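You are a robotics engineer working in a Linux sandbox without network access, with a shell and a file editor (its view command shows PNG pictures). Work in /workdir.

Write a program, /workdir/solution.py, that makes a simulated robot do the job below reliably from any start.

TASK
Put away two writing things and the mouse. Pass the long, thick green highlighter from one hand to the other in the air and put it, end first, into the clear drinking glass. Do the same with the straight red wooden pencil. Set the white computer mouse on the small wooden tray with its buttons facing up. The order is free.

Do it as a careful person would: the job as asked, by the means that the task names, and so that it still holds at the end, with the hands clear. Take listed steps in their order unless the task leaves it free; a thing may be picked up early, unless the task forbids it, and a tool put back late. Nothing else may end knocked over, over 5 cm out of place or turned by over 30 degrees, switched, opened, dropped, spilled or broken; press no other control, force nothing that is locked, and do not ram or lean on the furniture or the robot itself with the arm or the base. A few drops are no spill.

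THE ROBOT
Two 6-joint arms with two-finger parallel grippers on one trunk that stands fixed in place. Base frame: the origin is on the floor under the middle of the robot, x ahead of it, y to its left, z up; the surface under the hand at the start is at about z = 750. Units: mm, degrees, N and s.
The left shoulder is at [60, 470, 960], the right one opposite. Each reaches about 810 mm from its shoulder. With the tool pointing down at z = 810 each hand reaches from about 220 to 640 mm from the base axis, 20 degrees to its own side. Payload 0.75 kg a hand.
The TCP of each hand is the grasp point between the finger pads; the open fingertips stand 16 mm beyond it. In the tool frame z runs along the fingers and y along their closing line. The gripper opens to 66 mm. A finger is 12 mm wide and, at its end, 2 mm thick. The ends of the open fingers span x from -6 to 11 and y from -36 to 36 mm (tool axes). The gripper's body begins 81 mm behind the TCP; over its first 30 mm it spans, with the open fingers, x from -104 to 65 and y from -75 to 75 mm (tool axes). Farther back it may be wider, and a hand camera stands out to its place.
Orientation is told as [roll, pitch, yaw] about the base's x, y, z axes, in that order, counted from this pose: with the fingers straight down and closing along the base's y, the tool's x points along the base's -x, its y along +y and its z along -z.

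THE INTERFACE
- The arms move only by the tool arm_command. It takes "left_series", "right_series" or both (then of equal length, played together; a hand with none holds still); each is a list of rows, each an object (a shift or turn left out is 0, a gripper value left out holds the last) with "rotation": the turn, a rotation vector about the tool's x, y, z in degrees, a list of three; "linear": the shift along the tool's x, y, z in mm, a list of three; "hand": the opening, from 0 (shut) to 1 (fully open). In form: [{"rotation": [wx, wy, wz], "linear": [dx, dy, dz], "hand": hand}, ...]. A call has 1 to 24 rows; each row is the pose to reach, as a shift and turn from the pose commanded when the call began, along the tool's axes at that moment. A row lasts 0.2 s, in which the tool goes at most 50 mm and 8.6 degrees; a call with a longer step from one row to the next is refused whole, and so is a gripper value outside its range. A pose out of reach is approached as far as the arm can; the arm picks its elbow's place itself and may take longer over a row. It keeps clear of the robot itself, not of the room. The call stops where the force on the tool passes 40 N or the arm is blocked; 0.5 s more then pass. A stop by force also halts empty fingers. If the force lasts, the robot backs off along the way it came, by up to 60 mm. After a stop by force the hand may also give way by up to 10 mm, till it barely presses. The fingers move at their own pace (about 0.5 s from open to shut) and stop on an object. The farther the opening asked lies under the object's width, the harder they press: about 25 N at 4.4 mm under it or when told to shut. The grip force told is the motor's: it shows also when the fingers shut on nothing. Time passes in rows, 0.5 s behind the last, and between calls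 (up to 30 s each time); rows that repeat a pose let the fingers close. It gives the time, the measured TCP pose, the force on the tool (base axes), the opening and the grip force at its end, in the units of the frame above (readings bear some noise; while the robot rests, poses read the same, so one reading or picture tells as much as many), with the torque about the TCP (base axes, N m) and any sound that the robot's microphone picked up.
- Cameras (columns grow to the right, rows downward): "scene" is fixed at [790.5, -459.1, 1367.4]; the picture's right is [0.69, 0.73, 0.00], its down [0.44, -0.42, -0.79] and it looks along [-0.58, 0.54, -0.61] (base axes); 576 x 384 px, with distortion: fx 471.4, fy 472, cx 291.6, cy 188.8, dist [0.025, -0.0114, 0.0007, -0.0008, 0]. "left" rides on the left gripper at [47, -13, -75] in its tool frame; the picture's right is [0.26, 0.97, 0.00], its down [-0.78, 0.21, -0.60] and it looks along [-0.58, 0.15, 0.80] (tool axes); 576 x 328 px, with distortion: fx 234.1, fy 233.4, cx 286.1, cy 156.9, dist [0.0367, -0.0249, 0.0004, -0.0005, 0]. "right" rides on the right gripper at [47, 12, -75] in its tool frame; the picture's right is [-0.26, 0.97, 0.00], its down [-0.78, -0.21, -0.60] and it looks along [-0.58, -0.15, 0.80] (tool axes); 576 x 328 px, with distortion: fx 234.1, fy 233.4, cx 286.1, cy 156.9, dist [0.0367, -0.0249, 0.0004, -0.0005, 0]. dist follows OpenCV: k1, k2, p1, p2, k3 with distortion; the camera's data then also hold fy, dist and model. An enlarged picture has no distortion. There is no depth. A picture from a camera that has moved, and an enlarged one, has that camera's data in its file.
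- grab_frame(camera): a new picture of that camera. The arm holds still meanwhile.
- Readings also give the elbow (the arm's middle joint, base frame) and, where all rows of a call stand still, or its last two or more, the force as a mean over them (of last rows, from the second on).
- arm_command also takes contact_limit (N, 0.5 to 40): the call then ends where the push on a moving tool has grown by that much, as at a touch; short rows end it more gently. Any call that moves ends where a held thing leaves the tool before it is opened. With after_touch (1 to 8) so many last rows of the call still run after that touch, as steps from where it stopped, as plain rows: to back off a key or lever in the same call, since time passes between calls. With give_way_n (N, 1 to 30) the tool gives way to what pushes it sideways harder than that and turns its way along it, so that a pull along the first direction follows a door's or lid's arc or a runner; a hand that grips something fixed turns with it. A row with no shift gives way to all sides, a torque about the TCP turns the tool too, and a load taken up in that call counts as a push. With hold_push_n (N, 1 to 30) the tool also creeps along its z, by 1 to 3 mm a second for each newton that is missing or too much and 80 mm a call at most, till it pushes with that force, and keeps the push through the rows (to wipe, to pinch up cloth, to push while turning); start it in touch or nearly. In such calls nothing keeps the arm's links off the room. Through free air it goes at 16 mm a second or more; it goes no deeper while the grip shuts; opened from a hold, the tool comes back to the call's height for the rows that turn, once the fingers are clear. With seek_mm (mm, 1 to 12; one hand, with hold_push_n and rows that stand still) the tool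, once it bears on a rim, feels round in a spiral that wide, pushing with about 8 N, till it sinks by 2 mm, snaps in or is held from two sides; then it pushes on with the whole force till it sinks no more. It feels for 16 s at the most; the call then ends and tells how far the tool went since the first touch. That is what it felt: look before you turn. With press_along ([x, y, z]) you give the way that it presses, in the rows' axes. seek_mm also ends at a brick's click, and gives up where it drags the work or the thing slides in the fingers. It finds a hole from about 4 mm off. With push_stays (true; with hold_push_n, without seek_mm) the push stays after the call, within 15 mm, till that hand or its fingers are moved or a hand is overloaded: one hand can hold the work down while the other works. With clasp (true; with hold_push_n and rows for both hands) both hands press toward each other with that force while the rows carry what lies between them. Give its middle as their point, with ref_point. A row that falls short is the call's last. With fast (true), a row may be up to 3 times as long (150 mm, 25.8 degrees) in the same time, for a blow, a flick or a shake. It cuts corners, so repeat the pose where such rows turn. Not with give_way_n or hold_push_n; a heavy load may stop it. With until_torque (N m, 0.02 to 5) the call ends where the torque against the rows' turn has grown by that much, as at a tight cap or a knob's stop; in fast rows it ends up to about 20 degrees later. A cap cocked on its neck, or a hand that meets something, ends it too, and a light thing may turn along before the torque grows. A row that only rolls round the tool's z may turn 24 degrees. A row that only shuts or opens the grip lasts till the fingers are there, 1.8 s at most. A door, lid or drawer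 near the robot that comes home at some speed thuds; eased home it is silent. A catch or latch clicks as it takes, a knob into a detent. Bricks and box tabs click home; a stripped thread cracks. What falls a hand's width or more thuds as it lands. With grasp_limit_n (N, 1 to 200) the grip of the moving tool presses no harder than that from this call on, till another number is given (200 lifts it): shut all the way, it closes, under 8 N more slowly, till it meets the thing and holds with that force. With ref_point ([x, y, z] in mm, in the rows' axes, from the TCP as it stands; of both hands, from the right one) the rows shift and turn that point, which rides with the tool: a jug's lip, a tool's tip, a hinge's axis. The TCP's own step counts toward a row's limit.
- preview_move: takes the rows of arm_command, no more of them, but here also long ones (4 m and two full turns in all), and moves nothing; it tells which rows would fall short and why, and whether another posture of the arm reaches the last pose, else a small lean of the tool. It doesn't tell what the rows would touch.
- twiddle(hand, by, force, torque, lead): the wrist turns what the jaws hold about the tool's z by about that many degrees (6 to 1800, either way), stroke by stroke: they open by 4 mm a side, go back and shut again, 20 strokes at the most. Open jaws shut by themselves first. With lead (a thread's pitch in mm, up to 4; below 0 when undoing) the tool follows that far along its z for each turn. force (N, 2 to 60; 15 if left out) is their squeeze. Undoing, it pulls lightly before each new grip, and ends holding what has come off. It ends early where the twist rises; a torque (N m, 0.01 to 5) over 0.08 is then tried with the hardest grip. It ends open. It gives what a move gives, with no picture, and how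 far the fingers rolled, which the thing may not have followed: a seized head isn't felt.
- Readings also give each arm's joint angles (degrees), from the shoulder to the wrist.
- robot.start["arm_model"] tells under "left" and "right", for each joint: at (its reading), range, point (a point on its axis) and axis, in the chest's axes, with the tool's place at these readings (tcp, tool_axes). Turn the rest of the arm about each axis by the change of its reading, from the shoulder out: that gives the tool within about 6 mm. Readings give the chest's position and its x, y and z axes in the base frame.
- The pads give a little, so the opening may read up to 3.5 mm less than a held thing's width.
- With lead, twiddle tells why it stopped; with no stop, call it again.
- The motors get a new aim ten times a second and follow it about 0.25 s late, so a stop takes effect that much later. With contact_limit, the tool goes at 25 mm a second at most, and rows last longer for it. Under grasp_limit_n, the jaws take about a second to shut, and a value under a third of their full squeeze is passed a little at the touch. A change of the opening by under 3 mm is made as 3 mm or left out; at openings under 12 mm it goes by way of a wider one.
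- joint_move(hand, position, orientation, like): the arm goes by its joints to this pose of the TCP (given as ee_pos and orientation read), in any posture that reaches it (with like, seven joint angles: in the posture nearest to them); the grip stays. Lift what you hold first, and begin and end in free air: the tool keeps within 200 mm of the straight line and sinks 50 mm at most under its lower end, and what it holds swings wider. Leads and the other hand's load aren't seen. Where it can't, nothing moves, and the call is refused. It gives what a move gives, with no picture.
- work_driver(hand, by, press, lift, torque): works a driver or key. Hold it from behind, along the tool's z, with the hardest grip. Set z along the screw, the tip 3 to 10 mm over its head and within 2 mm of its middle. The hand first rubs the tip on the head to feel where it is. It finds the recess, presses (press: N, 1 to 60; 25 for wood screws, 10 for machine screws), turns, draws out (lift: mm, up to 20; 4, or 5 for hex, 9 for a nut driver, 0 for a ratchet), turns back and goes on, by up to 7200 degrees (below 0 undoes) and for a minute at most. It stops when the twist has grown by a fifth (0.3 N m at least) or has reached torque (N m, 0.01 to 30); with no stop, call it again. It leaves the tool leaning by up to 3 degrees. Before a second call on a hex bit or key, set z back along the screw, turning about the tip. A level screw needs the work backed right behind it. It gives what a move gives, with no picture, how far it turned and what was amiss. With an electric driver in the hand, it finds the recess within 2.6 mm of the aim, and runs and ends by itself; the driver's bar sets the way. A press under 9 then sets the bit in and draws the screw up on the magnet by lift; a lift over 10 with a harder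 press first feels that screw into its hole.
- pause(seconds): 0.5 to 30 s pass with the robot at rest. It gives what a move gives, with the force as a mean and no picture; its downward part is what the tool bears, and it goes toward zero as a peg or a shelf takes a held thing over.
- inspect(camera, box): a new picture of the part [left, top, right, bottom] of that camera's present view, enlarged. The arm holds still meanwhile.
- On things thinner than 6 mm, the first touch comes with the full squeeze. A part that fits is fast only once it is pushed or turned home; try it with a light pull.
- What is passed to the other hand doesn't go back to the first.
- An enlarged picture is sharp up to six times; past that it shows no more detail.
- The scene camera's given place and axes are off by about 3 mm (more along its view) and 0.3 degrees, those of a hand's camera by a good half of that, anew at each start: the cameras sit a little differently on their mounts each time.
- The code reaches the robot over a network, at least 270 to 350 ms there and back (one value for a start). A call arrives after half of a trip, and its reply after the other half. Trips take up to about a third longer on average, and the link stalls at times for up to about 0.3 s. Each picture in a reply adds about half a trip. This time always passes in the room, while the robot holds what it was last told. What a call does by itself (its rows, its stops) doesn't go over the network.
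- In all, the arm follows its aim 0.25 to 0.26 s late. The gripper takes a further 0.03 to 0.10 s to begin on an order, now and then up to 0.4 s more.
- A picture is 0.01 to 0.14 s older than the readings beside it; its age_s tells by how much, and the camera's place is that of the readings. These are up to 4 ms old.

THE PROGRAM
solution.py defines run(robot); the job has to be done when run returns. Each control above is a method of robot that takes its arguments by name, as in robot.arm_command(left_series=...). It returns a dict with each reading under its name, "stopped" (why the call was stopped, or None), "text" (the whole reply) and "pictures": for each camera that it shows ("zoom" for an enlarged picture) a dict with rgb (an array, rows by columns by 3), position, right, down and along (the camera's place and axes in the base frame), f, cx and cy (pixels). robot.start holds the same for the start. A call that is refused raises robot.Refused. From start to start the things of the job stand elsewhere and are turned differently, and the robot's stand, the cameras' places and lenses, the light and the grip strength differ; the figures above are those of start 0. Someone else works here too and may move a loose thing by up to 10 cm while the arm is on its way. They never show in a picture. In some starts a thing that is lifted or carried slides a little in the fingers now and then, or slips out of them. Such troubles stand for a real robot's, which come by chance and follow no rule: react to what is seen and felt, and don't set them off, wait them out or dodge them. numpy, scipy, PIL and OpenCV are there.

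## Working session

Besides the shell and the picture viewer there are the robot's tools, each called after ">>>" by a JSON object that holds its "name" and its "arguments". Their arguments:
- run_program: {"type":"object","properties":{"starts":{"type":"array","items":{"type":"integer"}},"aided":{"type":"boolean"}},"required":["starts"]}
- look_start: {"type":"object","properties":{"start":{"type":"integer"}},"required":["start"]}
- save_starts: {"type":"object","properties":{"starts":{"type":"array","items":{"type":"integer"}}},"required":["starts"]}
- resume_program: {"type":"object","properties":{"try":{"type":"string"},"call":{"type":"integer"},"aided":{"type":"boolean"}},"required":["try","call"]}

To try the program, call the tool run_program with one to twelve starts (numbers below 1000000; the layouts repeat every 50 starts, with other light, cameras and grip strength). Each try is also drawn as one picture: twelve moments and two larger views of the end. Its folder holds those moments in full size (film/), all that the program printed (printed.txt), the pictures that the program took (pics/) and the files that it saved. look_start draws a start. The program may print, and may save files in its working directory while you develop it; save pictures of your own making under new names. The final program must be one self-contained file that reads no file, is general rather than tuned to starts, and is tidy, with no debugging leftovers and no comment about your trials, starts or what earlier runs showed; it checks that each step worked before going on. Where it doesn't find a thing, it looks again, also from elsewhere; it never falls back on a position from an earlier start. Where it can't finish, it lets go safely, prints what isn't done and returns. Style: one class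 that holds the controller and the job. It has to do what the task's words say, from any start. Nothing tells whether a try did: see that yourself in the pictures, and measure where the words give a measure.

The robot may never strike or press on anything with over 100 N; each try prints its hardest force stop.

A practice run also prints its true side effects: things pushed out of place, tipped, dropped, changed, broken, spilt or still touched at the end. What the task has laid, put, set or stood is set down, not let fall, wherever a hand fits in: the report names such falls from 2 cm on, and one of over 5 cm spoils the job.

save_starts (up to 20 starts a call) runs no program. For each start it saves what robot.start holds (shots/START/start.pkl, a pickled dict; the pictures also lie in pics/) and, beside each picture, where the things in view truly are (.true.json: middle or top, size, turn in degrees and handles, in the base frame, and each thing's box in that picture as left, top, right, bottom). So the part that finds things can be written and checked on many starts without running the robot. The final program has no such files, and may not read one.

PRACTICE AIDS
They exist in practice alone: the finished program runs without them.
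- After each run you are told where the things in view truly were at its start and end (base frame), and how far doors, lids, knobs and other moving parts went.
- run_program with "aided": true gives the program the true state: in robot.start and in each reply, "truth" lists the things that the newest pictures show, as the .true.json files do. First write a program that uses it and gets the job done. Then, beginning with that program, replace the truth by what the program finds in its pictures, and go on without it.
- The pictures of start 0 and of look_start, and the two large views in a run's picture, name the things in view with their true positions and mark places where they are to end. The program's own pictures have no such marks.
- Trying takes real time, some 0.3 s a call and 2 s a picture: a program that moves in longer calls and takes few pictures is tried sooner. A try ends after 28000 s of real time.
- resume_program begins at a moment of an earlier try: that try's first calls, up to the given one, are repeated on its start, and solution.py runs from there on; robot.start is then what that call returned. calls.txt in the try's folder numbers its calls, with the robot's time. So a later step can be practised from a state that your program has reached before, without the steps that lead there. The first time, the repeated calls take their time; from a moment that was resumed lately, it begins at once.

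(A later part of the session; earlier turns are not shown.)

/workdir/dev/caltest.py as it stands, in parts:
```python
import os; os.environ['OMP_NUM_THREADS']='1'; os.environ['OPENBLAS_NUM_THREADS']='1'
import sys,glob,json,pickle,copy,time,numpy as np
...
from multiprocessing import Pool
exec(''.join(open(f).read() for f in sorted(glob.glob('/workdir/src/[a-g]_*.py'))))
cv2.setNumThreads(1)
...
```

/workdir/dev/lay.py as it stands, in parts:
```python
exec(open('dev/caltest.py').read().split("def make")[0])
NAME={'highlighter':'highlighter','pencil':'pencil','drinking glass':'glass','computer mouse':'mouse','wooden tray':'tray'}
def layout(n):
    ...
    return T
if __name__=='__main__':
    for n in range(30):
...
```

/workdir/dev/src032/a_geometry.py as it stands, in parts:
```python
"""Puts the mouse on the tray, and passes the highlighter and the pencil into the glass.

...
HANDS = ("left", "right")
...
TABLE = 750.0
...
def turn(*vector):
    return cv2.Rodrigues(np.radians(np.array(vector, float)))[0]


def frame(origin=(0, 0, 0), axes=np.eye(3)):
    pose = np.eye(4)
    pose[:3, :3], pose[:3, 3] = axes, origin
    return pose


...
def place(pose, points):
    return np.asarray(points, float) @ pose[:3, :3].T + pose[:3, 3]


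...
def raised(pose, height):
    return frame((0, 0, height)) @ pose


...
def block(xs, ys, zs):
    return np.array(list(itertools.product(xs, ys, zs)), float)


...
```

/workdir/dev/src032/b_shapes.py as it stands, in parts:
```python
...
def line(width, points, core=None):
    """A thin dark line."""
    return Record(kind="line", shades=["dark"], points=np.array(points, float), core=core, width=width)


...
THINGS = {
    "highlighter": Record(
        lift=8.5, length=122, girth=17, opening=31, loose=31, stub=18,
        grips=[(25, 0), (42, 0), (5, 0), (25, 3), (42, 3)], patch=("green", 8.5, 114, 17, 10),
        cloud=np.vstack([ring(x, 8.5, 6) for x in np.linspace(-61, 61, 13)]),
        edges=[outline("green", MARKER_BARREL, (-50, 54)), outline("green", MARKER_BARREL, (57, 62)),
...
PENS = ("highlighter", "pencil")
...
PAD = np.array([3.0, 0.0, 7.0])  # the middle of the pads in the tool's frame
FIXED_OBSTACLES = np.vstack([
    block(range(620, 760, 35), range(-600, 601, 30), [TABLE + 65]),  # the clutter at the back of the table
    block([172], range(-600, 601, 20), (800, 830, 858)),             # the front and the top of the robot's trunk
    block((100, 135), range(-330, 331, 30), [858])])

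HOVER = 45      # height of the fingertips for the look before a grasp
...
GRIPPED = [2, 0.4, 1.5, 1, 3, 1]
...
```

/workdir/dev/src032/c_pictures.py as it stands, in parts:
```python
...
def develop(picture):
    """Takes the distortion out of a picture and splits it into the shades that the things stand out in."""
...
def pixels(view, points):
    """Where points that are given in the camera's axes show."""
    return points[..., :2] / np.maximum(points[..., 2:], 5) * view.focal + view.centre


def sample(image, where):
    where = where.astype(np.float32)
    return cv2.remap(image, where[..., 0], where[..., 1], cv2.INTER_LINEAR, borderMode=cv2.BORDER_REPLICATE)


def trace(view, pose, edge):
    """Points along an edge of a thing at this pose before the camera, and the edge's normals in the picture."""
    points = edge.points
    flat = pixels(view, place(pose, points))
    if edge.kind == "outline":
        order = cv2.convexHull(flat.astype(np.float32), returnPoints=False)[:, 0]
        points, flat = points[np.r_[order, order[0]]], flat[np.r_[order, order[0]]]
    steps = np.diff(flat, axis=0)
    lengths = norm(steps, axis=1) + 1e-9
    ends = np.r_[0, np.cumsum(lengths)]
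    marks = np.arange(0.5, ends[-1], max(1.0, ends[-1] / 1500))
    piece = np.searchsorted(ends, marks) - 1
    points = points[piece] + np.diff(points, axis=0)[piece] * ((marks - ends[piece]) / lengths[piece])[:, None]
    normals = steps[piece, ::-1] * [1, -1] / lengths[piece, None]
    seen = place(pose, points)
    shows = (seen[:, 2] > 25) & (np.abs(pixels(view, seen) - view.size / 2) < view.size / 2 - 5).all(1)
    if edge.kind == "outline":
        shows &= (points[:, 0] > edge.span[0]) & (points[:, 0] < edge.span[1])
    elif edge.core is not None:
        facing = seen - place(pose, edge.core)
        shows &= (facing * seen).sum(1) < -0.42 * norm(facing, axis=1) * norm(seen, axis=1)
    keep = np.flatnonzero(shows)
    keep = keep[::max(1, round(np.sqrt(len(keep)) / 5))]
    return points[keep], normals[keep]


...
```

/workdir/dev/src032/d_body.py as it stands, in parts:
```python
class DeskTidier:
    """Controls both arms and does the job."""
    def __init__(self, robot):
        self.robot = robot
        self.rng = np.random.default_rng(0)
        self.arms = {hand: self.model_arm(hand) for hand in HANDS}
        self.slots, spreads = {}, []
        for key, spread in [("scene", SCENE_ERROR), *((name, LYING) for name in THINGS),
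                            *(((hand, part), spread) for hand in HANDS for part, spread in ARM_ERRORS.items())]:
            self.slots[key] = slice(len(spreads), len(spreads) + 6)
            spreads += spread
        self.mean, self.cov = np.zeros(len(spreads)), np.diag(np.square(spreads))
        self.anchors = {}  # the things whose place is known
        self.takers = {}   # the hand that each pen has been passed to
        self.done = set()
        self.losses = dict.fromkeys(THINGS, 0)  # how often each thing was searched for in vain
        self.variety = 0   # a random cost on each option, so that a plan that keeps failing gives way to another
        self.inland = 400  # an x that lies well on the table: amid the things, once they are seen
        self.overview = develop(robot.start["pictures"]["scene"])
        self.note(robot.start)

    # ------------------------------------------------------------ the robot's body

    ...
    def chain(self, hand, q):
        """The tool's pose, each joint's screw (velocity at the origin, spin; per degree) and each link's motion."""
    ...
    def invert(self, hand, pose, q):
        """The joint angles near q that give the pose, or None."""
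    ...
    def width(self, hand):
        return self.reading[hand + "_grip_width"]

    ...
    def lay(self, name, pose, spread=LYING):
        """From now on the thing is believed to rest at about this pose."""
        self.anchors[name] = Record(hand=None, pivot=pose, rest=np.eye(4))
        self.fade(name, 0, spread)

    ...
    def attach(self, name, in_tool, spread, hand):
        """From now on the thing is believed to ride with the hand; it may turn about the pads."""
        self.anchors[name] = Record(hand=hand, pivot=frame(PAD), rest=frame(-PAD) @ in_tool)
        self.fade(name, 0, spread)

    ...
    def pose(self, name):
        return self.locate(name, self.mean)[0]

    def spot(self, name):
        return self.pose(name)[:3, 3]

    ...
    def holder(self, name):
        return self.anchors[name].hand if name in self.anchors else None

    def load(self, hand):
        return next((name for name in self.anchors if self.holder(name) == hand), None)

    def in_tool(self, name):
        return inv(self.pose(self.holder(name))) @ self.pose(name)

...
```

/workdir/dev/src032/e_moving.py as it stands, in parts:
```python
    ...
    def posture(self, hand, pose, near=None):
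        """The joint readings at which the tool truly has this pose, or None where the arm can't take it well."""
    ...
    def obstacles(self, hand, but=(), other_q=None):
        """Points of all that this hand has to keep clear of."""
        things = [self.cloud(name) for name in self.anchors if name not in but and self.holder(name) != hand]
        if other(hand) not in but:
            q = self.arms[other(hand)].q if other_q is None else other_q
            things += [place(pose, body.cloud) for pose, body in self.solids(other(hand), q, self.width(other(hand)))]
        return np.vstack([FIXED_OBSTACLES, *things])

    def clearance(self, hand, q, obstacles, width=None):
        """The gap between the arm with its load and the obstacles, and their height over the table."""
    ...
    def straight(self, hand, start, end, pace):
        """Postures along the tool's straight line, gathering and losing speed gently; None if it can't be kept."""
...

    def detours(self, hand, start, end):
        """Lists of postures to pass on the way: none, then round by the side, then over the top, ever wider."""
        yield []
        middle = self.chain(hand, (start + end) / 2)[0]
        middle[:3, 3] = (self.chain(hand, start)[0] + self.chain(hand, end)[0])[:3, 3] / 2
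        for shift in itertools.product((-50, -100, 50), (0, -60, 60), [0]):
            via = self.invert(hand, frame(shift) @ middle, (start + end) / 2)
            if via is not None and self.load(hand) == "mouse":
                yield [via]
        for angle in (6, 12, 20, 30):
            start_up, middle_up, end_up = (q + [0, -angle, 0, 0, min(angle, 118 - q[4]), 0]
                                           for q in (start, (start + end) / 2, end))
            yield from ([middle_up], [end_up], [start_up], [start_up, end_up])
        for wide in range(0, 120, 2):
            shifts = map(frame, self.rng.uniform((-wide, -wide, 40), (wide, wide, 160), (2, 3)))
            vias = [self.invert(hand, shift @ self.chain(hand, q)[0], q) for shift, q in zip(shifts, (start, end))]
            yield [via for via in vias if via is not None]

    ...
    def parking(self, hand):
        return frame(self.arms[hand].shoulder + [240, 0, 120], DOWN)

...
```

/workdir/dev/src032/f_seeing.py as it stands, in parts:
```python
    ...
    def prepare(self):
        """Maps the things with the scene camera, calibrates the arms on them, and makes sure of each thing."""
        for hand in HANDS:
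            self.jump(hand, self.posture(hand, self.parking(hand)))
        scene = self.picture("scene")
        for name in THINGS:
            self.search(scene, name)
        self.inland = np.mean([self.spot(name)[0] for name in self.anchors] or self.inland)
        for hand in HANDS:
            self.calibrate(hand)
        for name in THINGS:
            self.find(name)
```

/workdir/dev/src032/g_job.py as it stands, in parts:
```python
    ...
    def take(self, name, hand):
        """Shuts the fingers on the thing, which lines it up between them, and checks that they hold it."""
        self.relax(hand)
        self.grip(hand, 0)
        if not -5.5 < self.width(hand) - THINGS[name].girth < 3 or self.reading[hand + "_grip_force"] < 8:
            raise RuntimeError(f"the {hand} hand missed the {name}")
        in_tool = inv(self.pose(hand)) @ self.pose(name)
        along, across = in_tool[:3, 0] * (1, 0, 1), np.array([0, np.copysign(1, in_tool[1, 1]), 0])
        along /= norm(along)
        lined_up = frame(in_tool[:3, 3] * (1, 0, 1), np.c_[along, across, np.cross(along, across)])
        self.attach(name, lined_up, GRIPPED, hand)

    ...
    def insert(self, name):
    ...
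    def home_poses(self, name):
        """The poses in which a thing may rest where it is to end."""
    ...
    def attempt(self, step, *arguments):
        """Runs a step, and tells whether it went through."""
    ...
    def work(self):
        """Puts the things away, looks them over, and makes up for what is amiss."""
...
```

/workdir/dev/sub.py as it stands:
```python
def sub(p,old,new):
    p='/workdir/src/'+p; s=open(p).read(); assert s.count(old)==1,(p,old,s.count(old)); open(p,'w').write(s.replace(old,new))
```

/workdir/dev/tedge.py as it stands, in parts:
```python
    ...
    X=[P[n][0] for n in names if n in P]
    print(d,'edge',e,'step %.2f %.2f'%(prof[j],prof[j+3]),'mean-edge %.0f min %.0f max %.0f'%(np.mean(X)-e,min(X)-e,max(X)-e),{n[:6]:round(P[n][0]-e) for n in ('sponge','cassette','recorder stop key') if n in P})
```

```bash
cd /workdir; cat > dev/plan.py <<'EOF'
"""offline planning over synthetic layouts: python3 dev/plan.py FIRST LAST [srcdir]"""
import os; os.environ['OMP_NUM_THREADS']='1'; os.environ['OPENBLAS_NUM_THREADS']='1'
import sys,glob,json,pickle,copy,time,io,contextlib,numpy as np
from multiprocessing import Pool
SRC=sys.argv[3] if len(sys.argv)>3 else 'src'
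exec(''.join(open(f).read() for f in sorted(glob.glob(SRC+'/[a-g]_*.py'))))
cv2.setNumThreads(1)
np.set_printoptions(suppress=True, precision=1, linewidth=220)
NAME={'highlighter':'highlighter','pencil':'pencil','drinking glass':'glass','computer mouse':'mouse','wooden tray':'tray'}
def real(n):
    T=json.load(open(glob.glob('shots/%d/pics/*scene.true.json'%n)[0]))['things']
    L={NAME[t['name']]:[*t['centre'][:2],t['yaw']+90*(t['name']=='computer mouse')] for t in T if t['name'] in NAME}
    c=[t['centre'] for t in T if t['name']=='cassette']
    return L,(np.array(c[0][:2])-(565,200) if c else None)
R=[real(n) for n in range(30)]
def pose_of(n,v): return frame((v[0],v[1],TABLE+THINGS[n].lift),turn(0,0,v[2]))
def gaps(L):
    C={n:place(pose_of(n,v),THINGS[n].cloud)[:,:2] for n,v in L.items()}
    return min(cdist(C[a],C[b]).min() for a,b in itertools.combinations(C,2)), min(c[:,0].min() for c in C.values())
K=[(L,o) for L,o in R if o is not None]
def synthetic(seed):
    rng=np.random.default_rng(seed); off=np.array([rng.choice([-50,0,50],p=[.15,.5,.35]),rng.choice([0,-50,-100])])
    while True:
        L={}
        for n in THINGS:
            l,o=K[rng.integers(len(K))]; L[n]=[*(l[n][:2]-o+off+rng.normal(size=2)*(12,20)),rng.uniform(-180,180)]
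        g,x=gaps(L)
        if g>18 and x>245+off[0] and np.hypot(*np.subtract(L['mouse'][:2],L['tray'][:2]))>100 and min(np.hypot(*np.subtract(L['glass'][:2],L[k][:2])) for k in ('mouse','tray'))>90: return L,250+off[0]
class Fake:
    class Refused(Exception): pass
    def __init__(s,start): s.start=start
class Job(DeskTidier):
    def jump(s,hand,q): a=s.arms[hand]; a.q=np.array(q); a.sure=True
    def follow(s,hand,path):
        for q in path:
            s.arms[hand].q=np.array(q); n=s.load(hand)
            if n: p=s.spot(n); s.track.setdefault(n,[]).append((p[2]-TABLE,p[0]-s.true_edge,s.phase))
    def settle(s,*a): pass
    def grip(s,hand,w):
        if w==0: w=THINGS[s.now].girth-1
        s.reading[hand+'_grip_width']=w; s.reading[hand+'_grip_force']=0
    def take(s,name,hand):
        s.now=name; s.grip(hand,0); s.attach(name,inv(s.pose(hand))@s.pose(name),GRIPPED,hand)
    def verify(s,*a): pass
    def find(s,n): pass
    def picture(s,*a): return None
    def set_aside(s,n): s.notes.append('aside '+n); super().set_aside(n)
    def detours(s,hand,a,b):
        for k,v in enumerate(super().detours(hand,a,b)): s.k=k; yield v
    def check_home(s,n,c):
        if n in s.done: return
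        if n in PENS:
            P=s.home_poses(n); s.lay(n,min(P,key=lambda p:norm(p[:3,3]-s.spot(n))))
        s.done.add(n)
    def recover(s,n):
        for step,hand in itertools.product((s.back_away,s.park),[h for h in HANDS if not s.load(h)]): s.attempt(step,hand)
    def prepare(s):
        for h in HANDS: s.jump(h,s.posture(h,s.parking(h)))
def one(k):
    if k<30: L,o=R[k]; edge=250+o[0] if o is not None else 300
    else: L,edge=synthetic(k)
    st=pickle.load(open('shots/%d/start.pkl'%{200:24,250:0,300:3}[edge],'rb'))
    j=Job(Fake(st)); j.reading=dict(j.reading); j.track={}; j.notes=[]; j.phase=0; j.true_edge=edge
    rng=np.random.default_rng(k)
    for h in HANDS: j.mean[j.slots[h,'joints']]=rng.normal(size=6)*[1.3,.8,.8,2.5,1.8,2.5]
    for n,v in L.items(): j.lay(n,pose_of(n,v))
    if not hasattr(j,'edge'): j.inland=np.mean([v[0] for v in L.values()])
    t=time.process_time(); out=io.StringIO()
    with contextlib.redirect_stdout(out): j.work()
    m=np.array(j.track.get('mouse',[(0,0,0)]))
    return k,out.getvalue().strip().split('\n'),j.notes,round(m[:,0].max()),round(m[:,1].min()),round(time.process_time()-t),{n:np.round(v).astype(int).tolist() for n,v in L.items()},edge
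if __name__=='__main__':
    with Pool(2) as p:
        res=[]
        for r in p.imap_unordered(one,range(int(sys.argv[1]),int(sys.argv[2]))):
            res.append(r)
            if len(r[1])>1 or r[2] or r[3]>55 or r[4]<20: print(r[0],r[1][-4:] if len(r[1])>1 else '',r[2],'mouse z',r[3],'x',r[4],'cpu',r[5],r[6] if len(r[1])>1 or r[3]>55 else '',r[7],flush=True)
    print(len(res),'done',sum(r[1][-1].startswith('All') for r in res),'high',sum(r[3]>55 for r in res),'aside',sum(bool(r[2]) for r in res),'cpu',np.mean([r[5] for r in res]))
EOF
cat > /tmp/g.py <<'EOF'
import sys; sys.argv=['x']
exec(open('dev/plan.py').read().split("class Fake")[0])
for L,o in R: print(np.round(gaps(L)[0]), round(gaps(L)[1]-(250+o[0] if o is not None else 300)),end=' | ')
EOF
python3 /tmp/g.py; echo; time python3 dev/plan.py 0 30
```

```text
37.0 10 | 39.0 35 | 45.0 -6 | 70.0 36 | 17.0 -6 | 31.0 19 | 44.0 -4 | 40.0 43 | 64.0 -21 | 50.0 29 | 47.0 -22 | 52.0 2 | 39.0 18 | 83.0 -46 | 34.0 28 | 56.0 5 | 47.0 -4 | 46.0 22 | 19.0 -11 | 37.0 9 | 45.0 2 | 32.0 8 | 45.0 44 | 36.0 34 | 38.0 -15 | 33.0 13 | 42.0 22 | 44.0 3 | 30.0 -14 | 47.0 1 | 
1  ['aside mouse'] mouse z 150 x 40 cpu 6 {'highlighter': [346, 266, 4], 'glass': [393, -76, 66], 'pencil': [377, 142, -174], 'mouse': [386, 39, -22], 'tray': [368, -214, 155]} 250.0
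2  ['aside mouse'] mouse z 38 x 91 cpu 5  250.0
13  ['aside mouse'] mouse z 38 x 20 cpu 4  300
27  ['aside mouse'] mouse z 38 x 53 cpu 6  300.0
30 done 30 high 1 aside 4 cpu 3.9
real	1m4.364s
user	2m0.018s
sys	0m0.430s
```

```bash
cd /workdir; python3 - <<'EOF'
import json,glob
seen={}
for f in glob.glob('shots/*/pics/*scene.true.json'):
    T=json.load(open(f))['things']; c=[t['centre'] for t in T if t['name']=='cassette']
    if not c: continue
    o=(c[0][0]-565,c[0][1]-200)
    for t in T:
        if t['name'] in ('highlighter','pencil','drinking glass','computer mouse','wooden tray') or 'mouse' in t['name'] or 'wheel' in t['name']: continue
        p=t['centre']; seen.setdefault((t['name'],round(p[0]-o[0]-250),round(p[1]-o[1])),(t.get('size'),t.get('yaw'),t.get('foot_top_z'),p[2]))
for k,v in sorted(seen.items()): print(k,v)
EOF
```

```text
('cassette', 315, 200) ([100.0, 64.0, 12.0], -87.0, [750.0, 762.0], 756.0)
('microphone plug', 426, 225) ([13.0, 13.0, 32.0], -90.0, [750.0, 763.0], 756.0)
('patch lead', 293, 429) (None, None, None, 753.0)
('patch lead plug', 281, 307) ([10.0, 10.0, 36.0], -11.0, [750.0, 760.0], 755.0)
('rechargeable battery', 450, 10) ([14.0, 50.0, 15.0], -90.0, [750.0, 764.0], 757.0)
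('rechargeable battery', 450, 40) ([14.0, 50.0, 15.0], -90.0, [750.0, 764.0], 757.0)
('rechargeable battery', 450, 70) ([14.0, 50.0, 15.0], -90.0, [750.0, 764.0], 757.0)
('rechargeable battery', 450, 100) ([14.0, 50.0, 15.0], -90.0, [750.0, 764.0], 757.0)
('recorder forward key', 355, 353) (None, None, None, 806.0)
('recorder lid', 427, 380) (None, None, None, 808.0)
('recorder play key', 355, 407) (None, None, None, 806.0)
('recorder record key', 355, 434) (None, None, None, 806.0)
('recorder rewind key', 355, 380) (None, None, None, 806.0)
('recorder stop key', 355, 326) (None, None, None, 806.0)
('sponge', 340, -200) (None, None, None, 766.0)
```

View /workdir/shots/1/pics/000_scene.png

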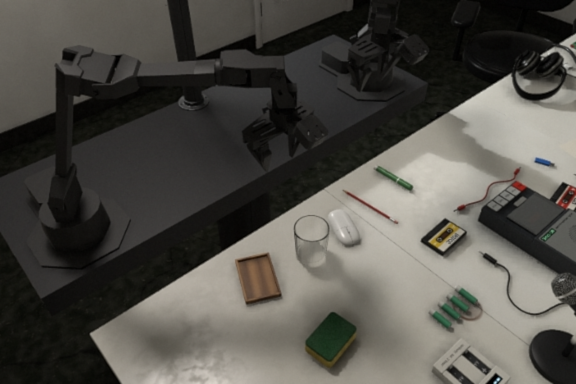

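```bash
cd /workdir; python3 - <<'EOF'
import sys; sys.path.insert(0,'dev')
from sub import sub
# A: the table's edge
sub('b_shapes.py','''FIXED_OBSTACLES = np.vstack([
    block(range(620, 760, 35), range(-600, 601, 30), [TABLE + 65]),  # the clutter at the back of the table
    block([172], range(-600, 601, 20), (800, 830, 858)),             # the front and the top of the robot's trunk
    block((100, 135), range(-330, 331, 30), [858])])
''','''TRUNK = np.vstack([block([172], range(-600, 601, 20), (800, 830, 858)), block((100, 135), range(-330, 331, 30), [858])])
CLUTTER = block(range(355, 500, 35), range(-600, 601, 30), [TABLE + 65])  # x counts from the table's front edge
INLAND = 150  # from the table's front edge to the middle of its free part
''')
sub('c_pictures.py','''def trace(view, pose, edge):''','''def front_edge(view):
    """The x at which the light top of the table begins."""
    xs, ys = np.arange(160, 360, 4), np.arange(-350, 351, 20)
    where = pixels(view, place(inv(view.pose), block(xs, ys, [TABLE])).reshape(len(xs), len(ys), 3))
    light = np.percentile(sample(view.shades["light"], where), 70, axis=1)
    return xs[np.argmax(light[3:] - light[:-3])] + 6


def trace(view, pose, edge):''')
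sub('d_body.py','''        self.inland = 400  # an x that lies well on the table: amid the things, once they are seen
        self.overview = develop(robot.start["pictures"]["scene"])
''','''        self.overview = develop(robot.start["pictures"]["scene"])
        self.edge = front_edge(self.overview)
        self.inland = self.edge + INLAND
''')
sub('f_seeing.py','''        self.inland = np.mean([self.spot(name)[0] for name in self.anchors] or self.inland)
''','')
sub('e_moving.py','return np.vstack([FIXED_OBSTACLES, *things])','return np.vstack([TRUNK, CLUTTER + (self.edge, 0, 0), *things])')
# B: low detours
sub('e_moving.py','''    def detours(self, hand, start, end):
        """Lists of postures to pass on the way: none, then round by the side, then over the top, ever wider."""
        yield []
        middle = self.chain(hand, (start + end) / 2)[0]
        middle[:3, 3] = (self.chain(hand, start)[0] + self.chain(hand, end)[0])[:3, 3] / 2
        for shift in itertools.product((-50, -100, 50), (0, -60, 60), [0]):
            via = self.invert(hand, frame(shift) @ middle, (start + end) / 2)
            if via is not None and self.load(hand) == "mouse":
                yield [via]
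''','''    def low_detours(self, hand, start, end):
        """Lists of postures that lead along a lane of the table without rising, the nearest lane first."""
        first, last = (self.chain(hand, q)[0][:3, 3] for q in (start, end))
        lanes = sorted(self.edge + np.arange(260, 20, -30), key=lambda x: abs(x - (first[0] + last[0]) / 2))
        for lane, shares in itertools.product(lanes, ([0.5], [0.3], [0.7], [0.2, 0.8], [0, 1])):
            vias = []
            for share in shares:
                q, spot = start + share * (end - start), first + share * (last - first)
                vias.append(self.invert(hand, frame((lane, *spot[1:]), self.chain(hand, q)[0][:3, :3]), q))
            if all(via is not None and via[2] > 27 for via in vias):
                yield vias

    def detours(self, hand, start, end):
        """Lists of postures to pass on the way: none, then round by the side, then over the top, ever wider."""
        yield []
        if self.load(hand) == "mouse":
            yield from self.low_detours(hand, start, end)
''')
EOF
time python3 dev/plan.py 0 30; time python3 dev/plan.py 100 260
```

```text
1  ['aside mouse'] mouse z 154 x 62 cpu 6 {'highlighter': [346, 266, 4], 'glass': [393, -76, 66], 'pencil': [377, 142, -174], 'mouse': [386, 39, -22], 'tray': [368, -214, 155]} 250.0
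2  ['aside mouse'] mouse z 38 x 91 cpu 4  250.0
13  ['aside mouse'] mouse z 38 x 39 cpu 4  300
27  ['aside mouse'] mouse z 38 x 73 cpu 5  300.0
30 done 30 high 1 aside 4 cpu 3.7333333333333334
101  ['aside mouse'] mouse z 38 x 92 cpu 5  300
106  ['aside mouse'] mouse z 38 x 77 cpu 4  300
107  [] mouse z 150 x 66 cpu 6 {'highlighter': [453, 266, -3], 'pencil': [337, 104, -120], 'mouse': [379, -27, -100], 'tray': [329, -310, 172], 'glass': [399, -205, -144]} 250
120  [] mouse z 64 x 80 cpu 6 {'highlighter': [497, 281, -102], 'pencil': [390, 293, 45], 'mouse': [384, 104, -138], 'tray': [380, -205, -71], 'glass': [563, 62, -89]} 300
122  [] mouse z 81 x 78 cpu 6 {'highlighter': [470, 256, -16], 'pencil': [373, 249, 97], 'mouse': [498, -17, -3], 'tray': [378, -115, 25], 'glass': [566, 93, 9]} 300
124 ["the mouse can't be grasped where it lies", "the mouse can't be grasped where it lies", "the mouse can't be grasped where it lies", 'Not done: mouse'] [] mouse z 0 x 0 cpu 6 {'highlighter': [437, 154, 133], 'pencil': [373, 156, -81], 'mouse': [503, -11, -108], 'tray': [513, -273, 63], 'glass': [543, -114, -103]} 300
129  ['aside mouse'] mouse z 38 x 93 cpu 4  250
133  ['aside mouse'] mouse z 82 x 77 cpu 6 {'highlighter': [488, 236, -82], 'pencil': [378, 181, 87], 'mouse': [502, 56, -157], 'tray': [380, -128, -163], 'glass': [574, -71, -81]} 300
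145  ['aside mouse'] mouse z 38 x 99 cpu 5  250
152  ['aside mouse'] mouse z 93 x 106 cpu 6 {'highlighter': [432, 248, -168], 'pencil': [302, 185, 97], 'mouse': [459, 38, -163], 'tray': [362, -217, -145], 'glass': [478, -170, -116]} 250
156  ['aside mouse'] mouse z 38 x 81 cpu 5  200
158  ['aside mouse'] mouse z 38 x 69 cpu 4  300
161  [] mouse z 141 x 21 cpu 6 {'highlighter': [452, 266, 4], 'pencil': [318, 174, -75], 'mouse': [279, -8, 89], 'tray': [358, -267, -20], 'glass': [397, -153, -74]} 250
163  [] mouse z 82 x 70 cpu 4 {'highlighter': [496, 191, -32], 'pencil': [421, 126, 173], 'mouse': [390, 45, 1], 'tray': [370, -198, -129], 'glass': [524, 1, -38]} 300
167  [] mouse z 141 x 72 cpu 5 {'highlighter': [405, 259, 138], 'pencil': [339, 151, -16], 'mouse': [360, -14, -92], 'tray': [286, -298, 146], 'glass': [333, -205, -39]} 200
170  [] mouse z 143 x 35 cpu 6 {'highlighter': [477, 198, 113], 'pencil': [352, 233, -109], 'mouse': [346, -33, 128], 'tray': [370, -265, -17], 'glass': [452, -109, -19]} 300
173 ["the pencil can't be passed the way it is held", 'All three things are put away.'] ['aside pencil'] mouse z 36 x 61 cpu 14 {'highlighter': [407, 34, -117], 'pencil': [257, 168, -55], 'mouse': [261, -110, -98], 'tray': [274, -298, 171], 'glass': [428, -318, -130]} 200
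181  ['aside mouse'] mouse z 38 x 50 cpu 4  300
186  ['aside mouse', 'aside mouse', 'aside mouse', 'aside mouse', 'aside mouse', 'aside mouse', 'aside mouse', 'aside mouse', 'aside mouse', 'aside mouse', 'aside mouse', 'aside mouse', 'aside mouse', 'aside mouse'] mouse z 39 x 48 cpu 16  250
192  [] mouse z 98 x 81 cpu 4 {'highlighter': [499, 177, 140], 'pencil': [366, 199, 62], 'mouse': [427, 51, -88], 'tray': [381, -136, 146], 'glass': [524, -37, -106]} 300
194  [] mouse z 80 x 76 cpu 5 {'highlighter': [430, 250, -150], 'pencil': [323, 222, -95], 'mouse': [376, 46, -9], 'tray': [442, -240, 173], 'glass': [539, 41, 106]} 300
195 ["the pencil can't be passed the way it is held", 'All three things are put away.'] ['aside pencil'] mouse z 36 x 99 cpu 15 {'highlighter': [376, 221, -59], 'pencil': [271, 245, -57], 'mouse': [331, 36, -166], 'tray': [299, -88, 17], 'glass': [466, -51, -65]} 200
207  [] mouse z 76 x 153 cpu 4 {'highlighter': [456, 313, 112], 'pencil': [296, 227, 59], 'mouse': [458, 99, 31], 'tray': [403, -118, -58], 'glass': [475, -227, -136]} 250
211  ['aside mouse'] mouse z 38 x 106 cpu 5  250
214  [] mouse z 150 x 88 cpu 6 {'highlighter': [407, 184, 14], 'pencil': [310, 121, -56], 'mouse': [297, -16, -96], 'tray': [350, -294, 142], 'glass': [384, -162, -82]} 200
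216 ["the right hand can't get there in a straight line", "the right hand can't get there in a straight line", "the right hand can't get there in a straight line", 'All three things are put away.'] ['aside mouse'] mouse z 38 x 77 cpu 8 {'highlighter': [433, 238, -144], 'pencil': [381, 295, -136], 'mouse': [437, 29, -62], 'tray': [451, -119, 64], 'glass': [543, 102, 147]} 300
222  ['aside mouse'] mouse z 38 x 106 cpu 5  250
226  [] mouse z 153 x 131 cpu 5 {'highlighter': [405, 112, 40], 'pencil': [408, 270, 105], 'mouse': [497, -3, 27], 'tray': [444, -222, 0], 'glass': [561, -71, -94]} 300
230 ["the pencil can't be passed the way it is held", 'All three things are put away.'] ['aside pencil'] mouse z 36 x 88 cpu 16 {'highlighter': [396, 21, -24], 'pencil': [258, 49, 110], 'mouse': [288, -115, -22], 'tray': [318, -299, -154], 'glass': [459, -140, 136]} 200
234 ["the right hand can't get there in a straight line", "the right hand can't get there in a straight line", "the right hand can't get there in a straight line", 'All three things are put away.'] [] mouse z 36 x 61 cpu 8 {'highlighter': [515, 182, 20], 'pencil': [399, 178, 40], 'mouse': [431, -55, -145], 'tray': [361, -204, -69], 'glass': [539, 79, 102]} 300
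248  ['aside mouse'] mouse z 141 x 55 cpu 6 {'highlighter': [475, 219, -167], 'pencil': [341, 121, -102], 'mouse': [355, -52, 134], 'tray': [510, -257, -35], 'glass': [568, -174, 55]} 300
255  ['aside mouse'] mouse z 38 x 77 cpu 5  300
160 done 158 high 15 aside 18 cpu 4.3375
real	1m0.356s
user	1m52.993s
sys	0m0.307s

real	6m29.013s
user	11m58.572s
sys	0m1.682s
```

```bash
cd /workdir; cat > dev/plan1.py <<'EOF'
import sys; ks=[int(a) for a in sys.argv[1:]]; sys.argv=['x']
exec(open('dev/plan.py').read().split("if __name__")[0])
_travel=DeskTidier.travel
def travel(s,hand,pose,but=()):
    arm=s.arms[hand]; q0=arm.q.copy(); goal=s.posture(hand,pose); n0=len(s.track.get('mouse',[])); ob=s.obstacles(hand,but); p0=s.spot(hand)
    info=None
    if s.load(hand)=='mouse':
        path=s.straight(hand,q0,goal,18)
        info='nopath' if path is None else np.array([s.clearance(hand,q,ob) for q in [q0]+path]).T.round().astype(int).tolist()
    _travel(s,hand,pose,but)
    if info: print('  carry',hand,p0,pose[:3,3],'q',q0.round(),goal.round(),'k',s.k,'z',round(max(t[0] for t in s.track['mouse'][n0:])),'\n     ',info,file=sys.stderr)
Job.travel=travel
for k in ks: r=one(k); print(r)
EOF
python3 dev/plan1.py 120 122 163 194 207 107 161 1 2>&1
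```

```text
  carry right [381.4 101.6 801.8] [ 381.6 -208.7  801.8] q [ 65.  54.  58. -19.  40.  31.] [  25.   27.  112.   45.   49. -121.] k 30 z 64 
      [[54, 54, 54, 55, 55, 55, 55, 56, 56, 57, 56, 55, 54, 53, 53, 54, 49, 41, 37, 33, 22, 19, 19, 19, 19, 18, 18, 19, 18, 18, 19, 20], [33, 33, 33, 33, 33, 32, 32, 32, 31, 29, 27, 26, 25, 24, 23, 23, 23, 24, 24, 25, 27, 28, 30, 31, 32, 32, 32, 33, 33, 33, 33, 34]]
  carry right [484.8 -16.  799.5] [ 390.5 -109.1  799.5] q [  53.   59.   46.  -20.   64. -119.] [45. 53. 58.  6. 89. 18.] k 23 z 81 
      [[44, 44, 43, 44, 41, 38, 31, 29, 23, 17, 19, 13, 12, 12, 14, 14, 16, 17, 18, 17, 17, 18, 18, 20, 20], [33, 33, 33, 33, 32, 32, 31, 30, 28, 26, 25, 24, 23, 24, 25, 26, 28, 30, 32, 32, 32, 33, 33, 33, 33]]
  carry right [376.9  45.1 799.5] [ 378.  -188.   799.5] q [  63.   57.   51.  -23.   65. -107.] [42. 41. 81. -5. 79. -5.] k 26 z 82 
      [[47, 46, 45, 43, 42, 41, 47, 51, 39, 22, 18, 19, 20, 20, 17, 18, 18, 18, 19, 20], [33, 33, 33, 33, 33, 32, 32, 31, 30, 30, 30, 30, 31, 32, 32, 33, 33, 33, 33, 34]]
  carry right [363.2  48.2 799.5] [ 455.  -242.   799.5] q [  68.   59.   44.  -19.   69. -100.] [26. 44. 74. 14. 77. 27.] k 22 z 80 
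      [[47, 47, 47, 48, 49, 55, 56, 55, 51, 55, 50, 42, 34, 19, 14, 16, 18, 17, 17, 18, 19, 18, 19, 20, 20], [33, 33, 33, 33, 32, 32, 32, 31, 29, 27, 26, 25, 25, 25, 26, 27, 29, 31, 32, 32, 32, 33, 33, 33, 34]]
  carry left [448.1  93.2 801.8] [ 396.6 -107.4  801.8] q [ 55.  49.  71. -34.  65. 102.] [59. 57. 55.  0. 39.  1.] k 37 z 76 
      [[54, 54, 54, 54, 55, 55, 55, 48, 37, 26, 19, 20, 19, 19, 18, 18, 18, 19, 19, 19], [33, 33, 33, 33, 33, 32, 31, 29, 28, 28, 28, 28, 30, 31, 32, 33, 33, 33, 33, 33]]
  carry right [380.  -20.  799.5] [ 336.  -311.2  799.5] q [ 55.  50.  60.   2.  67. -28.] [ 31.  13. 128.   2.  35.  35.] k 46 z 150 
      [[54, 54, 54, 43, 28, 28, 17, -1, -8, -3, -7, 0, 0, 1, 5, 11, 17, 20, 21], [33, 34, 34, 34, 34, 34, 34, 34, 34, 34, 34, 34, 34, 34, 34, 34, 34, 34, 33]]
  carry right [279.2  -9.4 799.5] [ 358.8 -267.   799.5] q [ 64.  41.  75.  -2.  60. -25.] [  34.   19.  117.   -2.   41. -127.] k 46 z 141 
      [[31, 32, 34, 34, 34, 28, 28, 28, 16, 3, -6, -8, -8, -7, -10, -1, 8, 16, 22, 21, 21], [33, 34, 34, 34, 34, 34, 34, 34, 34, 34, 34, 34, 34, 34, 34, 34, 34, 34, 34, 33, 33]]
  carry left [382.3  40.5 800.8] [321.   34.  803.3] q [55. 41. 77. -4. 51. 36.] [ 57.  36.  86.  10.  47. -39.] k 0 z 39 
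      [[22, 22, 21, 24, 29, 25, 24, 24, 26, 28, 31, 34, 37, 38], [33, 34, 34, 34, 34, 34, 35, 35, 35, 35, 36, 36, 36, 36]]
  carry right [321.   37.  799.5] [ 361.7 -211.   799.5] q [ 63.  55.  50.  -1.  74. -29.] [  41.   25.  108.   -1.   46. -116.] k 38 z 154 
      [[27, 28, 28, 26, 17, 8, 3, -7, -8, -7, -1, 2, -3, -8, -1, 10, 21, 22, 22, 22, 22], [33, 34, 34, 34, 34, 34, 34, 34, 34, 34, 34, 34, 34, 34, 34, 34, 34, 34, 34, 34, 34]]
(120, ['All three things are put away.'], [], 64, 80, 7, {'highlighter': [497, 281, -102], 'pencil': [390, 293, 45], 'mouse': [384, 104, -138], 'tray': [380, -205, -71], 'glass': [563, 62, -89]}, np.int64(300))
(122, ['All three things are put away.'], [], 81, 78, 6, {'highlighter': [470, 256, -16], 'pencil': [373, 249, 97], 'mouse': [498, -17, -3], 'tray': [378, -115, 25], 'glass': [566, 93, 9]}, np.int64(300))
(163, ['All three things are put away.'], [], 82, 70, 4, {'highlighter': [496, 191, -32], 'pencil': [421, 126, 173], 'mouse': [390, 45, 1], 'tray': [370, -198, -129], 'glass': [524, 1, -38]}, np.int64(300))
(194, ['All three things are put away.'], [], 80, 76, 6, {'highlighter': [430, 250, -150], 'pencil': [323, 222, -95], 'mouse': [376, 46, -9], 'tray': [442, -240, 173], 'glass': [539, 41, 106]}, np.int64(300))
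(207, ['All three things are put away.'], [], 76, 153, 4, {'highlighter': [456, 313, 112], 'pencil': [296, 227, 59], 'mouse': [458, 99, 31], 'tray': [403, -118, -58], 'glass': [475, -227, -136]}, np.int64(250))
(107, ['All three things are put away.'], [], 150, 66, 6, {'highlighter': [453, 266, -3], 'pencil': [337, 104, -120], 'mouse': [379, -27, -100], 'tray': [329, -310, 172], 'glass': [399, -205, -144]}, np.int64(250))
(161, ['All three things are put away.'], [], 141, 21, 6, {'highlighter': [452, 266, 4], 'pencil': [318, 174, -75], 'mouse': [279, -8, 89], 'tray': [358, -267, -20], 'glass': [397, -153, -74]}, np.int64(250))
(1, ['All three things are put away.'], ['aside mouse'], 154, 62, 7, {'highlighter': [346, 266, 4], 'glass': [393, -76, 66], 'pencil': [377, 142, -174], 'mouse': [386, 39, -22], 'tray': [368, -214, 155]}, np.float64(250.0))
```

```bash
cd /workdir; python3 - <<'EOF'
import sys; sys.path.insert(0,'dev')
from sub import sub
src=open('src/e_moving.py').read()
a=src.index('    def low_detours'); b=src.index('    def detours')
new='''    def low_detours(self, hand, start, end):
        """Lists of postures that lead along a lane of the table and hardly rise, the shortest way first."""
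        first, last = (self.chain(hand, q)[0][:3, 3] for q in (start, end))
        ways = []
        for lane, shares in itertools.product(self.edge + np.arange(35, 261, 25),
                                              itertools.combinations(np.linspace(0, 1, 6), 2)):
            spots = [(lane, *(first + share * (last - first) + (0, 0, 10))[1:]) for share in shares]
            ways.append((norm(np.diff([first, *spots, last], axis=0), axis=1).sum(), shares, spots))
        for _, shares, spots in sorted(ways):
            blends = [start + share * (end - start) for share in shares]
            vias = [self.invert(hand, frame(spot, self.chain(hand, q)[0][:3, :3]), q) for spot, q in zip(spots, blends)]
            if all(via is not None and via[2] > 27 for via in vias):
                yield vias

'''
open('src/e_moving.py','w').write(src[:a]+new+src[b:])
EOF
python3 dev/plan1.py 120 122 163 194 207 107 161 1 167 170 214 226 248 152 192 133 2>&1 | grep carry
cat > dev/plan2.py <<'EOF'
import sys; ks=[int(a) for a in sys.argv[1:]]; sys.argv=['x']
exec(open('dev/plan.py').read().split("if __name__")[0])
import traceback
def attempt(s,step,*a):
    try: step(*a); return True
    except RuntimeError as e:
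        print(e); tb=traceback.extract_tb(e.__traceback__)
        print('  ',e,[f.name+':'+f.line[:60] for f in tb[1:-1]][-1:],{h:(s.spot(h).round(),s.arms[h].q.round()) for h in HANDS},{n:s.in_tool(n)[:3,[0,3]].T.round(2).tolist() for n in s.anchors if s.holder(n)},file=sys.stderr); return False
Job.attempt=attempt
for k in ks: r=one(k); print(r[0],r[2][:3],r[3:])
EOF
python3 dev/plan2.py 186 216 234 173 195 230 2>&1
```

```text
  carry right [381.4 101.6 801.8] [ 381.6 -208.7  801.8] q [ 65.  54.  58. -19.  40.  31.] [  25.   27.  112.   45.   49. -121.] k 1 z 46 
  carry right [484.8 -16.  799.5] [ 390.5 -109.1  799.5] q [  53.   59.   46.  -20.   64. -119.] [45. 53. 58.  6. 89. 18.] k 1 z 43 
  carry right [376.9  45.1 799.5] [ 378.  -188.   799.5] q [  63.   57.   51.  -23.   65. -107.] [42. 41. 81. -5. 79. -5.] k 1 z 44 
  carry right [363.2  48.2 799.5] [ 455.  -242.   799.5] q [  68.   59.   44.  -19.   69. -100.] [26. 44. 74. 14. 77. 27.] k 1 z 44 
  carry left [448.1  93.2 801.8] [ 396.6 -107.4  801.8] q [ 55.  49.  71. -34.  65. 102.] [59. 57. 55.  0. 39.  1.] k 1 z 45 
  carry right [380.  -20.  799.5] [ 336.  -311.2  799.5] q [ 55.  50.  60.   2.  67. -28.] [ 31.  13. 128.   2.  35.  35.] k 71 z 47 
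  carry right [279.2  -9.4 799.5] [ 358.8 -267.   799.5] q [ 64.  41.  75.  -2.  60. -25.] [  34.   19.  117.   -2.   41. -127.] k 49 z 48 
  carry left [382.3  40.5 800.8] [321.   34.  803.3] q [55. 41. 77. -4. 51. 36.] [ 57.  36.  86.  10.  47. -39.] k 0 z 39 
  carry right [321.   37.  799.5] [ 361.7 -211.   799.5] q [ 63.  55.  50.  -1.  74. -29.] [  41.   25.  108.   -1.   46. -116.] k 113 z 154 
  carry right [359.4 -17.7 801.8] [ 289.1 -300.5  801.8] q [ 48.  36.  94.  42.  32. -71.] [  18.   21.  125.   31.   61. -148.] k 158 z 141 
  carry right [349.9 -38.4 799.5] [ 376.6 -267.2  799.5] q [ 55.  44.  72.   4.  63. 106.] [ 31.  22. 114.   4.  43.  47.] k 10 z 46 
  carry right [297.9  -6.1 799.8] [ 358.3 -300.5  799.8] q [ 64.  52.  58.  -5.  78. -16.] [ 24.  20. 118.  11.  46.  56.] k 69 z 46 
  carry right [481.4 -10.8 798.7] [ 460.7 -221.6  798.7] q [  53.   48.   71.  -22.   32. -136.] [27. 56. 53. 15. 98. 28.] k 123 z 153 
  carry right [355.3 -52.4 799.5] [376.5  -0.9 802. ] q [ 56.  43.  74.  -4.  64. -80.] [57. 55. 51. -4. 76. -5.] k 0 z 38 
  carry right [371.  -10.3 801.8] [ 500.7 -250.5  801.8] q [ 56.  37.  94.   5.  19. -14.] [ 40.  37.  93. -47.  51. 102.] k 6 z 45 
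  carry left [456.8  37.5 799.8] [357.7   1.  802.3] q [  52.   57.   49.  -10.   73. -110.] [55. 52. 57. 10. 74. 80.] k 1 z 47 
  carry right [355.1  -0.5 799.5] [ 361.6 -217.6  799.5] q [58. 54. 58. -1. 70. 27.] [ 40.  27. 110.  -1.  45.   5.] k 0 z 36 
  carry left [426.   67.5 798.7] [ 367.2 -126.4  798.7] q [40. 38. 90. 46. 33. 99.] [  68.   60.   44.  -19.   46. -136.] k 82 z 98 
  carry left [497.   54.2 799.5] [379.7   4.6 802. ] q [  52.   59.   47.  -18.   67. -103.] [50. 49. 67. 26. 58. 96.] k 87 z 82 
  carry right [376.5  -0.9 799.5] [ 378.7 -128.7  799.5] q [57. 56. 51. -3. 73. -3.] [48. 37. 89. -3. 55. 31.] k 0 z 36 
   the right hand can't get there in a straight line ['pick:'] {'left': (array([ 300.,  470., 1080.]), array([ -0., -24., 108.,  -2.,  93.,   4.])), 'right': (array([441.,  22., 770.]), array([42., 65., 40., 31., 65., 91.]))} {}
   the right hand can't get there in a straight line ['pick:'] {'left': (array([ 300.,  470., 1080.]), array([ -0., -24., 108.,  -2.,  93.,   4.])), 'right': (array([441.,  22., 770.]), array([42., 65., 40., 31., 65., 91.]))} {}
   the right hand can't get there in a straight line ['pick:'] {'left': (array([ 300.,  470., 1080.]), array([ -0., -24., 108.,  -2.,  93.,   4.])), 'right': (array([441.,  22., 770.]), array([42., 65., 40., 31., 65., 91.]))} {}
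   the right hand can't get there in a straight line ['pick:'] {'left': (array([ 300.,  470., 1080.]), array([ -0., -24., 108.,  -2.,  93.,   4.])), 'right': (array([441.,  22., 770.]), array([42., 65., 40., 31., 65., 91.]))} {}
   the right hand can't get there in a straight line ['pick:'] {'left': (array([ 300.,  470., 1080.]), array([ -0., -24., 108.,  -2.,  93.,   4.])), 'right': (array([441.,  22., 770.]), array([42., 65., 40., 31., 65., 91.]))} {}
   the right hand can't get there in a straight line ['pick:'] {'left': (array([ 300.,  470., 1080.]), array([ -0., -24., 108.,  -2.,  93.,   4.])), 'right': (array([441.,  22., 770.]), array([42., 65., 40., 31., 65., 91.]))} {}
   the right hand can't get there in a straight line ['pick:'] {'left': (array([ 300.,  470., 1080.]), array([ -0., -24., 108.,  -2.,  93.,   4.])), 'right': (array([441.,  22., 770.]), array([42., 65., 40., 31., 65., 91.]))} {}
   the right hand can't get there in a straight line ['pick:'] {'left': (array([ 300.,  470., 1080.]), array([ -1., -23., 108.,  -1.,  94.,  -0.])), 'right': (array([360., 144., 774.]), array([ 69.,  65.,  43., -16.,  48.,  32.]))} {}
   the right hand can't get there in a straight line ['pick:'] {'left': (array([ 300.,  470., 1080.]), array([ -1., -23., 108.,  -1.,  94.,  -0.])), 'right': (array([360., 144., 774.]), array([ 69.,  65.,  43., -16.,  48.,  32.]))} {}
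   the right hand can't get there in a straight line ['pick:'] {'left': (array([ 300.,  470., 1080.]), array([ -1., -23., 108.,  -1.,  94.,  -0.])), 'right': (array([360., 144., 774.]), array([ 69.,  65.,  43., -16.,  48.,  32.]))} {}
   the right hand can't get there in a straight line ['pick:'] {'left': (array([ 300.,  470., 1080.]), array([ -1., -23., 108.,  -1.,  94.,  -0.])), 'right': (array([360., 144., 774.]), array([ 69.,  65.,  43., -16.,  48.,  32.]))} {}
   the pencil can't be passed the way it is held ['put_pen:'] {'left': (array([267.,  30., 834.]), array([53., 48., 64., 30., 90., 49.])), 'right': (array([ 300., -470., 1080.]), array([ -1., -23., 108.,   5.,  93.,   1.]))} {}
   the pencil can't be passed the way it is held ['put_pen:'] {'left': (array([264.,  30., 835.]), array([57., 41., 72., 21., 77., 51.])), 'right': (array([ 300., -470., 1080.]), array([ -0., -22., 109.,  -2.,  94.,  -2.]))} {}
   the pencil can't be passed the way it is held ['put_pen:'] {'left': (array([264.,  30., 835.]), array([58., 42., 72., 15., 79., 54.])), 'right': (array([ 300., -470., 1080.]), array([  3., -23., 109.,   1.,  89.,  -2.]))} {}
186 ['aside mouse', 'aside mouse', 'aside mouse'] (48, 69, 16, {'highlighter': [490, 315, 157], 'pencil': [333, 334, -38], 'mouse': [333, 73, 153], 'tray': [342, -182, -28], 'glass': [392, -93, 54]}, np.int64(250))
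216 ['aside mouse'] (38, 77, 8, {'highlighter': [433, 238, -144], 'pencil': [381, 295, -136], 'mouse': [437, 29, -62], 'tray': [451, -119, 64], 'glass': [543, 102, 147]}, np.int64(300))
234 [] (36, 61, 8, {'highlighter': [515, 182, 20], 'pencil': [399, 178, 40], 'mouse': [431, -55, -145], 'tray': [361, -204, -69], 'glass': [539, 79, 102]}, np.int64(300))
173 ['aside pencil'] (36, 61, 13, {'highlighter': [407, 34, -117], 'pencil': [257, 168, -55], 'mouse': [261, -110, -98], 'tray': [274, -298, 171], 'glass': [428, -318, -130]}, np.int64(200))
195 ['aside pencil'] (36, 99, 14, {'highlighter': [376, 221, -59], 'pencil': [271, 245, -57], 'mouse': [331, 36, -166], 'tray': [299, -88, 17], 'glass': [466, -51, -65]}, np.int64(200))
230 ['aside pencil'] (36, 88, 15, {'highlighter': [396, 21, -24], 'pencil': [258, 49, 110], 'mouse': [288, -115, -22], 'tray': [318, -299, -154], 'glass': [459, -140, 136]}, np.int64(200))
```

```bash
cd /workdir; python3 - <<'EOF'
import sys; sys.path.insert(0,'dev')
from sub import sub
src=open('src/e_moving.py').read()
a=src.index('    def low_detours'); b=src.index('    def detours')
new='''    def low_detours(self, hand, start, end):
        """Lists of postures that keep a load level and low along a lane of the table, the shortest way first."""
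        first, last = (self.chain(hand, q)[0] for q in (start, end))
        ways = []
        for lane, shares, twist in itertools.product(self.edge + np.arange(35, 261, 25),
                                                     itertools.combinations(np.linspace(0, 1, 6), 2), (0, -45, 45)):
            spots = [(lane, *raised(first + share * (last - first), 10)[1:3, 3]) for share in shares]
            length = norm(np.diff([first[:3, 3], *spots, last[:3, 3]], axis=0), axis=1).sum()
            ways.append((length + abs(twist), shares, spots, twist))
        for _, shares, spots, twist in sorted(ways):
            vias = []
            for share, spot in zip(shares, spots):
                q = start + share * (end - start)
                axes = self.chain(hand, q)[0][:3, :3]
                level = turn(*np.degrees(np.cross(axes @ first[2, :3], (0, 0, 1))))
                vias.append(self.invert(hand, frame(spot, turn(0, 0, twist) @ level @ axes), q))
            if all(via is not None and via[2] > 27 for via in vias):
                yield vias

'''
open('src/e_moving.py','w').write(src[:a]+new+src[b:])
EOF
python3 dev/plan1.py 120 122 1 167 226 192 133 2>&1 | grep -v '^   *\[' | cut -c1-200
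python3 - <<'EOF'
import pickle
st=pickle.load(open('shots/0/start.pkl','rb')); print(st['arm_model']['left']['range'])
EOF
```

```text
  carry right [381.4 101.6 801.8] [ 381.6 -208.7  801.8] q [ 65.  54.  58. -19.  40.  31.] [  25.   27.  112.   45.   49. -121.] k 1 z 47 
  carry right [484.8 -16.  799.5] [ 390.5 -109.1  799.5] q [  53.   59.   46.  -20.   64. -119.] [45. 53. 58.  6. 89. 18.] k 1 z 46 
  carry left [382.3  40.5 800.8] [321.   34.  803.3] q [55. 41. 77. -4. 51. 36.] [ 57.  36.  86.  10.  47. -39.] k 0 z 39 
  carry right [321.   37.  799.5] [ 361.7 -211.   799.5] q [ 63.  55.  50.  -1.  74. -29.] [  41.   25.  108.   -1.   46. -116.] k 323 z 154 
  carry right [359.4 -17.7 801.8] [ 289.1 -300.5  801.8] q [ 48.  36.  94.  42.  32. -71.] [  18.   21.  125.   31.   61. -148.] k 453 z 141 
  carry right [481.4 -10.8 798.7] [ 460.7 -221.6  798.7] q [  53.   48.   71.  -22.   32. -136.] [27. 56. 53. 15. 98. 28.] k 138 z 51 
  carry left [426.   67.5 798.7] [ 367.2 -126.4  798.7] q [40. 38. 90. 46. 33. 99.] [  68.   60.   44.  -19.   46. -136.] k 41 z 98 
  carry left [497.   54.2 799.5] [379.7   4.6 802. ] q [  52.   59.   47.  -18.   67. -103.] [50. 49. 67. 26. 58. 96.] k 4 z 49 
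  carry right [376.5  -0.9 799.5] [ 378.7 -128.7  799.5] q [57. 56. 51. -3. 73. -3.] [48. 37. 89. -3. 55. 31.] k 0 z 36 
(120, ['All three things are put away.'], [], 47, 80, 5, {'highlighter': [497, 281, -102], 'pencil': [390, 293, 45], 'mouse': [384, 104, -138], 'tray': [380, -205, -71], 'glass': [563, 62, -89]}, np.i
(122, ['All three things are put away.'], [], 46, 78, 5, {'highlighter': [470, 256, -16], 'pencil': [373, 249, 97], 'mouse': [498, -17, -3], 'tray': [378, -115, 25], 'glass': [566, 93, 9]}, np.int64(3
(1, ['All three things are put away.'], ['aside mouse'], 154, 62, 17, {'highlighter': [346, 266, 4], 'glass': [393, -76, 66], 'pencil': [377, 142, -174], 'mouse': [386, 39, -22], 'tray': [368, -214, 1
(167, ['All three things are put away.'], [], 141, 72, 21, {'highlighter': [405, 259, 138], 'pencil': [339, 151, -16], 'mouse': [360, -14, -92], 'tray': [286, -298, 146], 'glass': [333, -205, -39]}, n
(226, ['All three things are put away.'], [], 51, 71, 11, {'highlighter': [405, 112, 40], 'pencil': [408, 270, 105], 'mouse': [497, -3, 27], 'tray': [444, -222, 0], 'glass': [561, -71, -94]}, np.int64
(192, ['All three things are put away.'], [], 98, 81, 9, {'highlighter': [499, 177, 140], 'pencil': [366, 199, 62], 'mouse': [427, 51, -88], 'tray': [381, -136, 146], 'glass': [524, -37, -106]}, np.in
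(133, ['All three things are put away.'], ['aside mouse'], 49, 77, 5, {'highlighter': [488, 236, -82], 'pencil': [378, 181, 87], 'mouse': [502, 56, -157], 'tray': [380, -128, -163], 'glass': [574, -71
[[-175.0, 175.0], [-104.0, 70.0], [0.0, 0.0], [2.0, 178.0], [-175.0, 175.0], [-105.0, 126.0], [-175.0, 175.0]]
```

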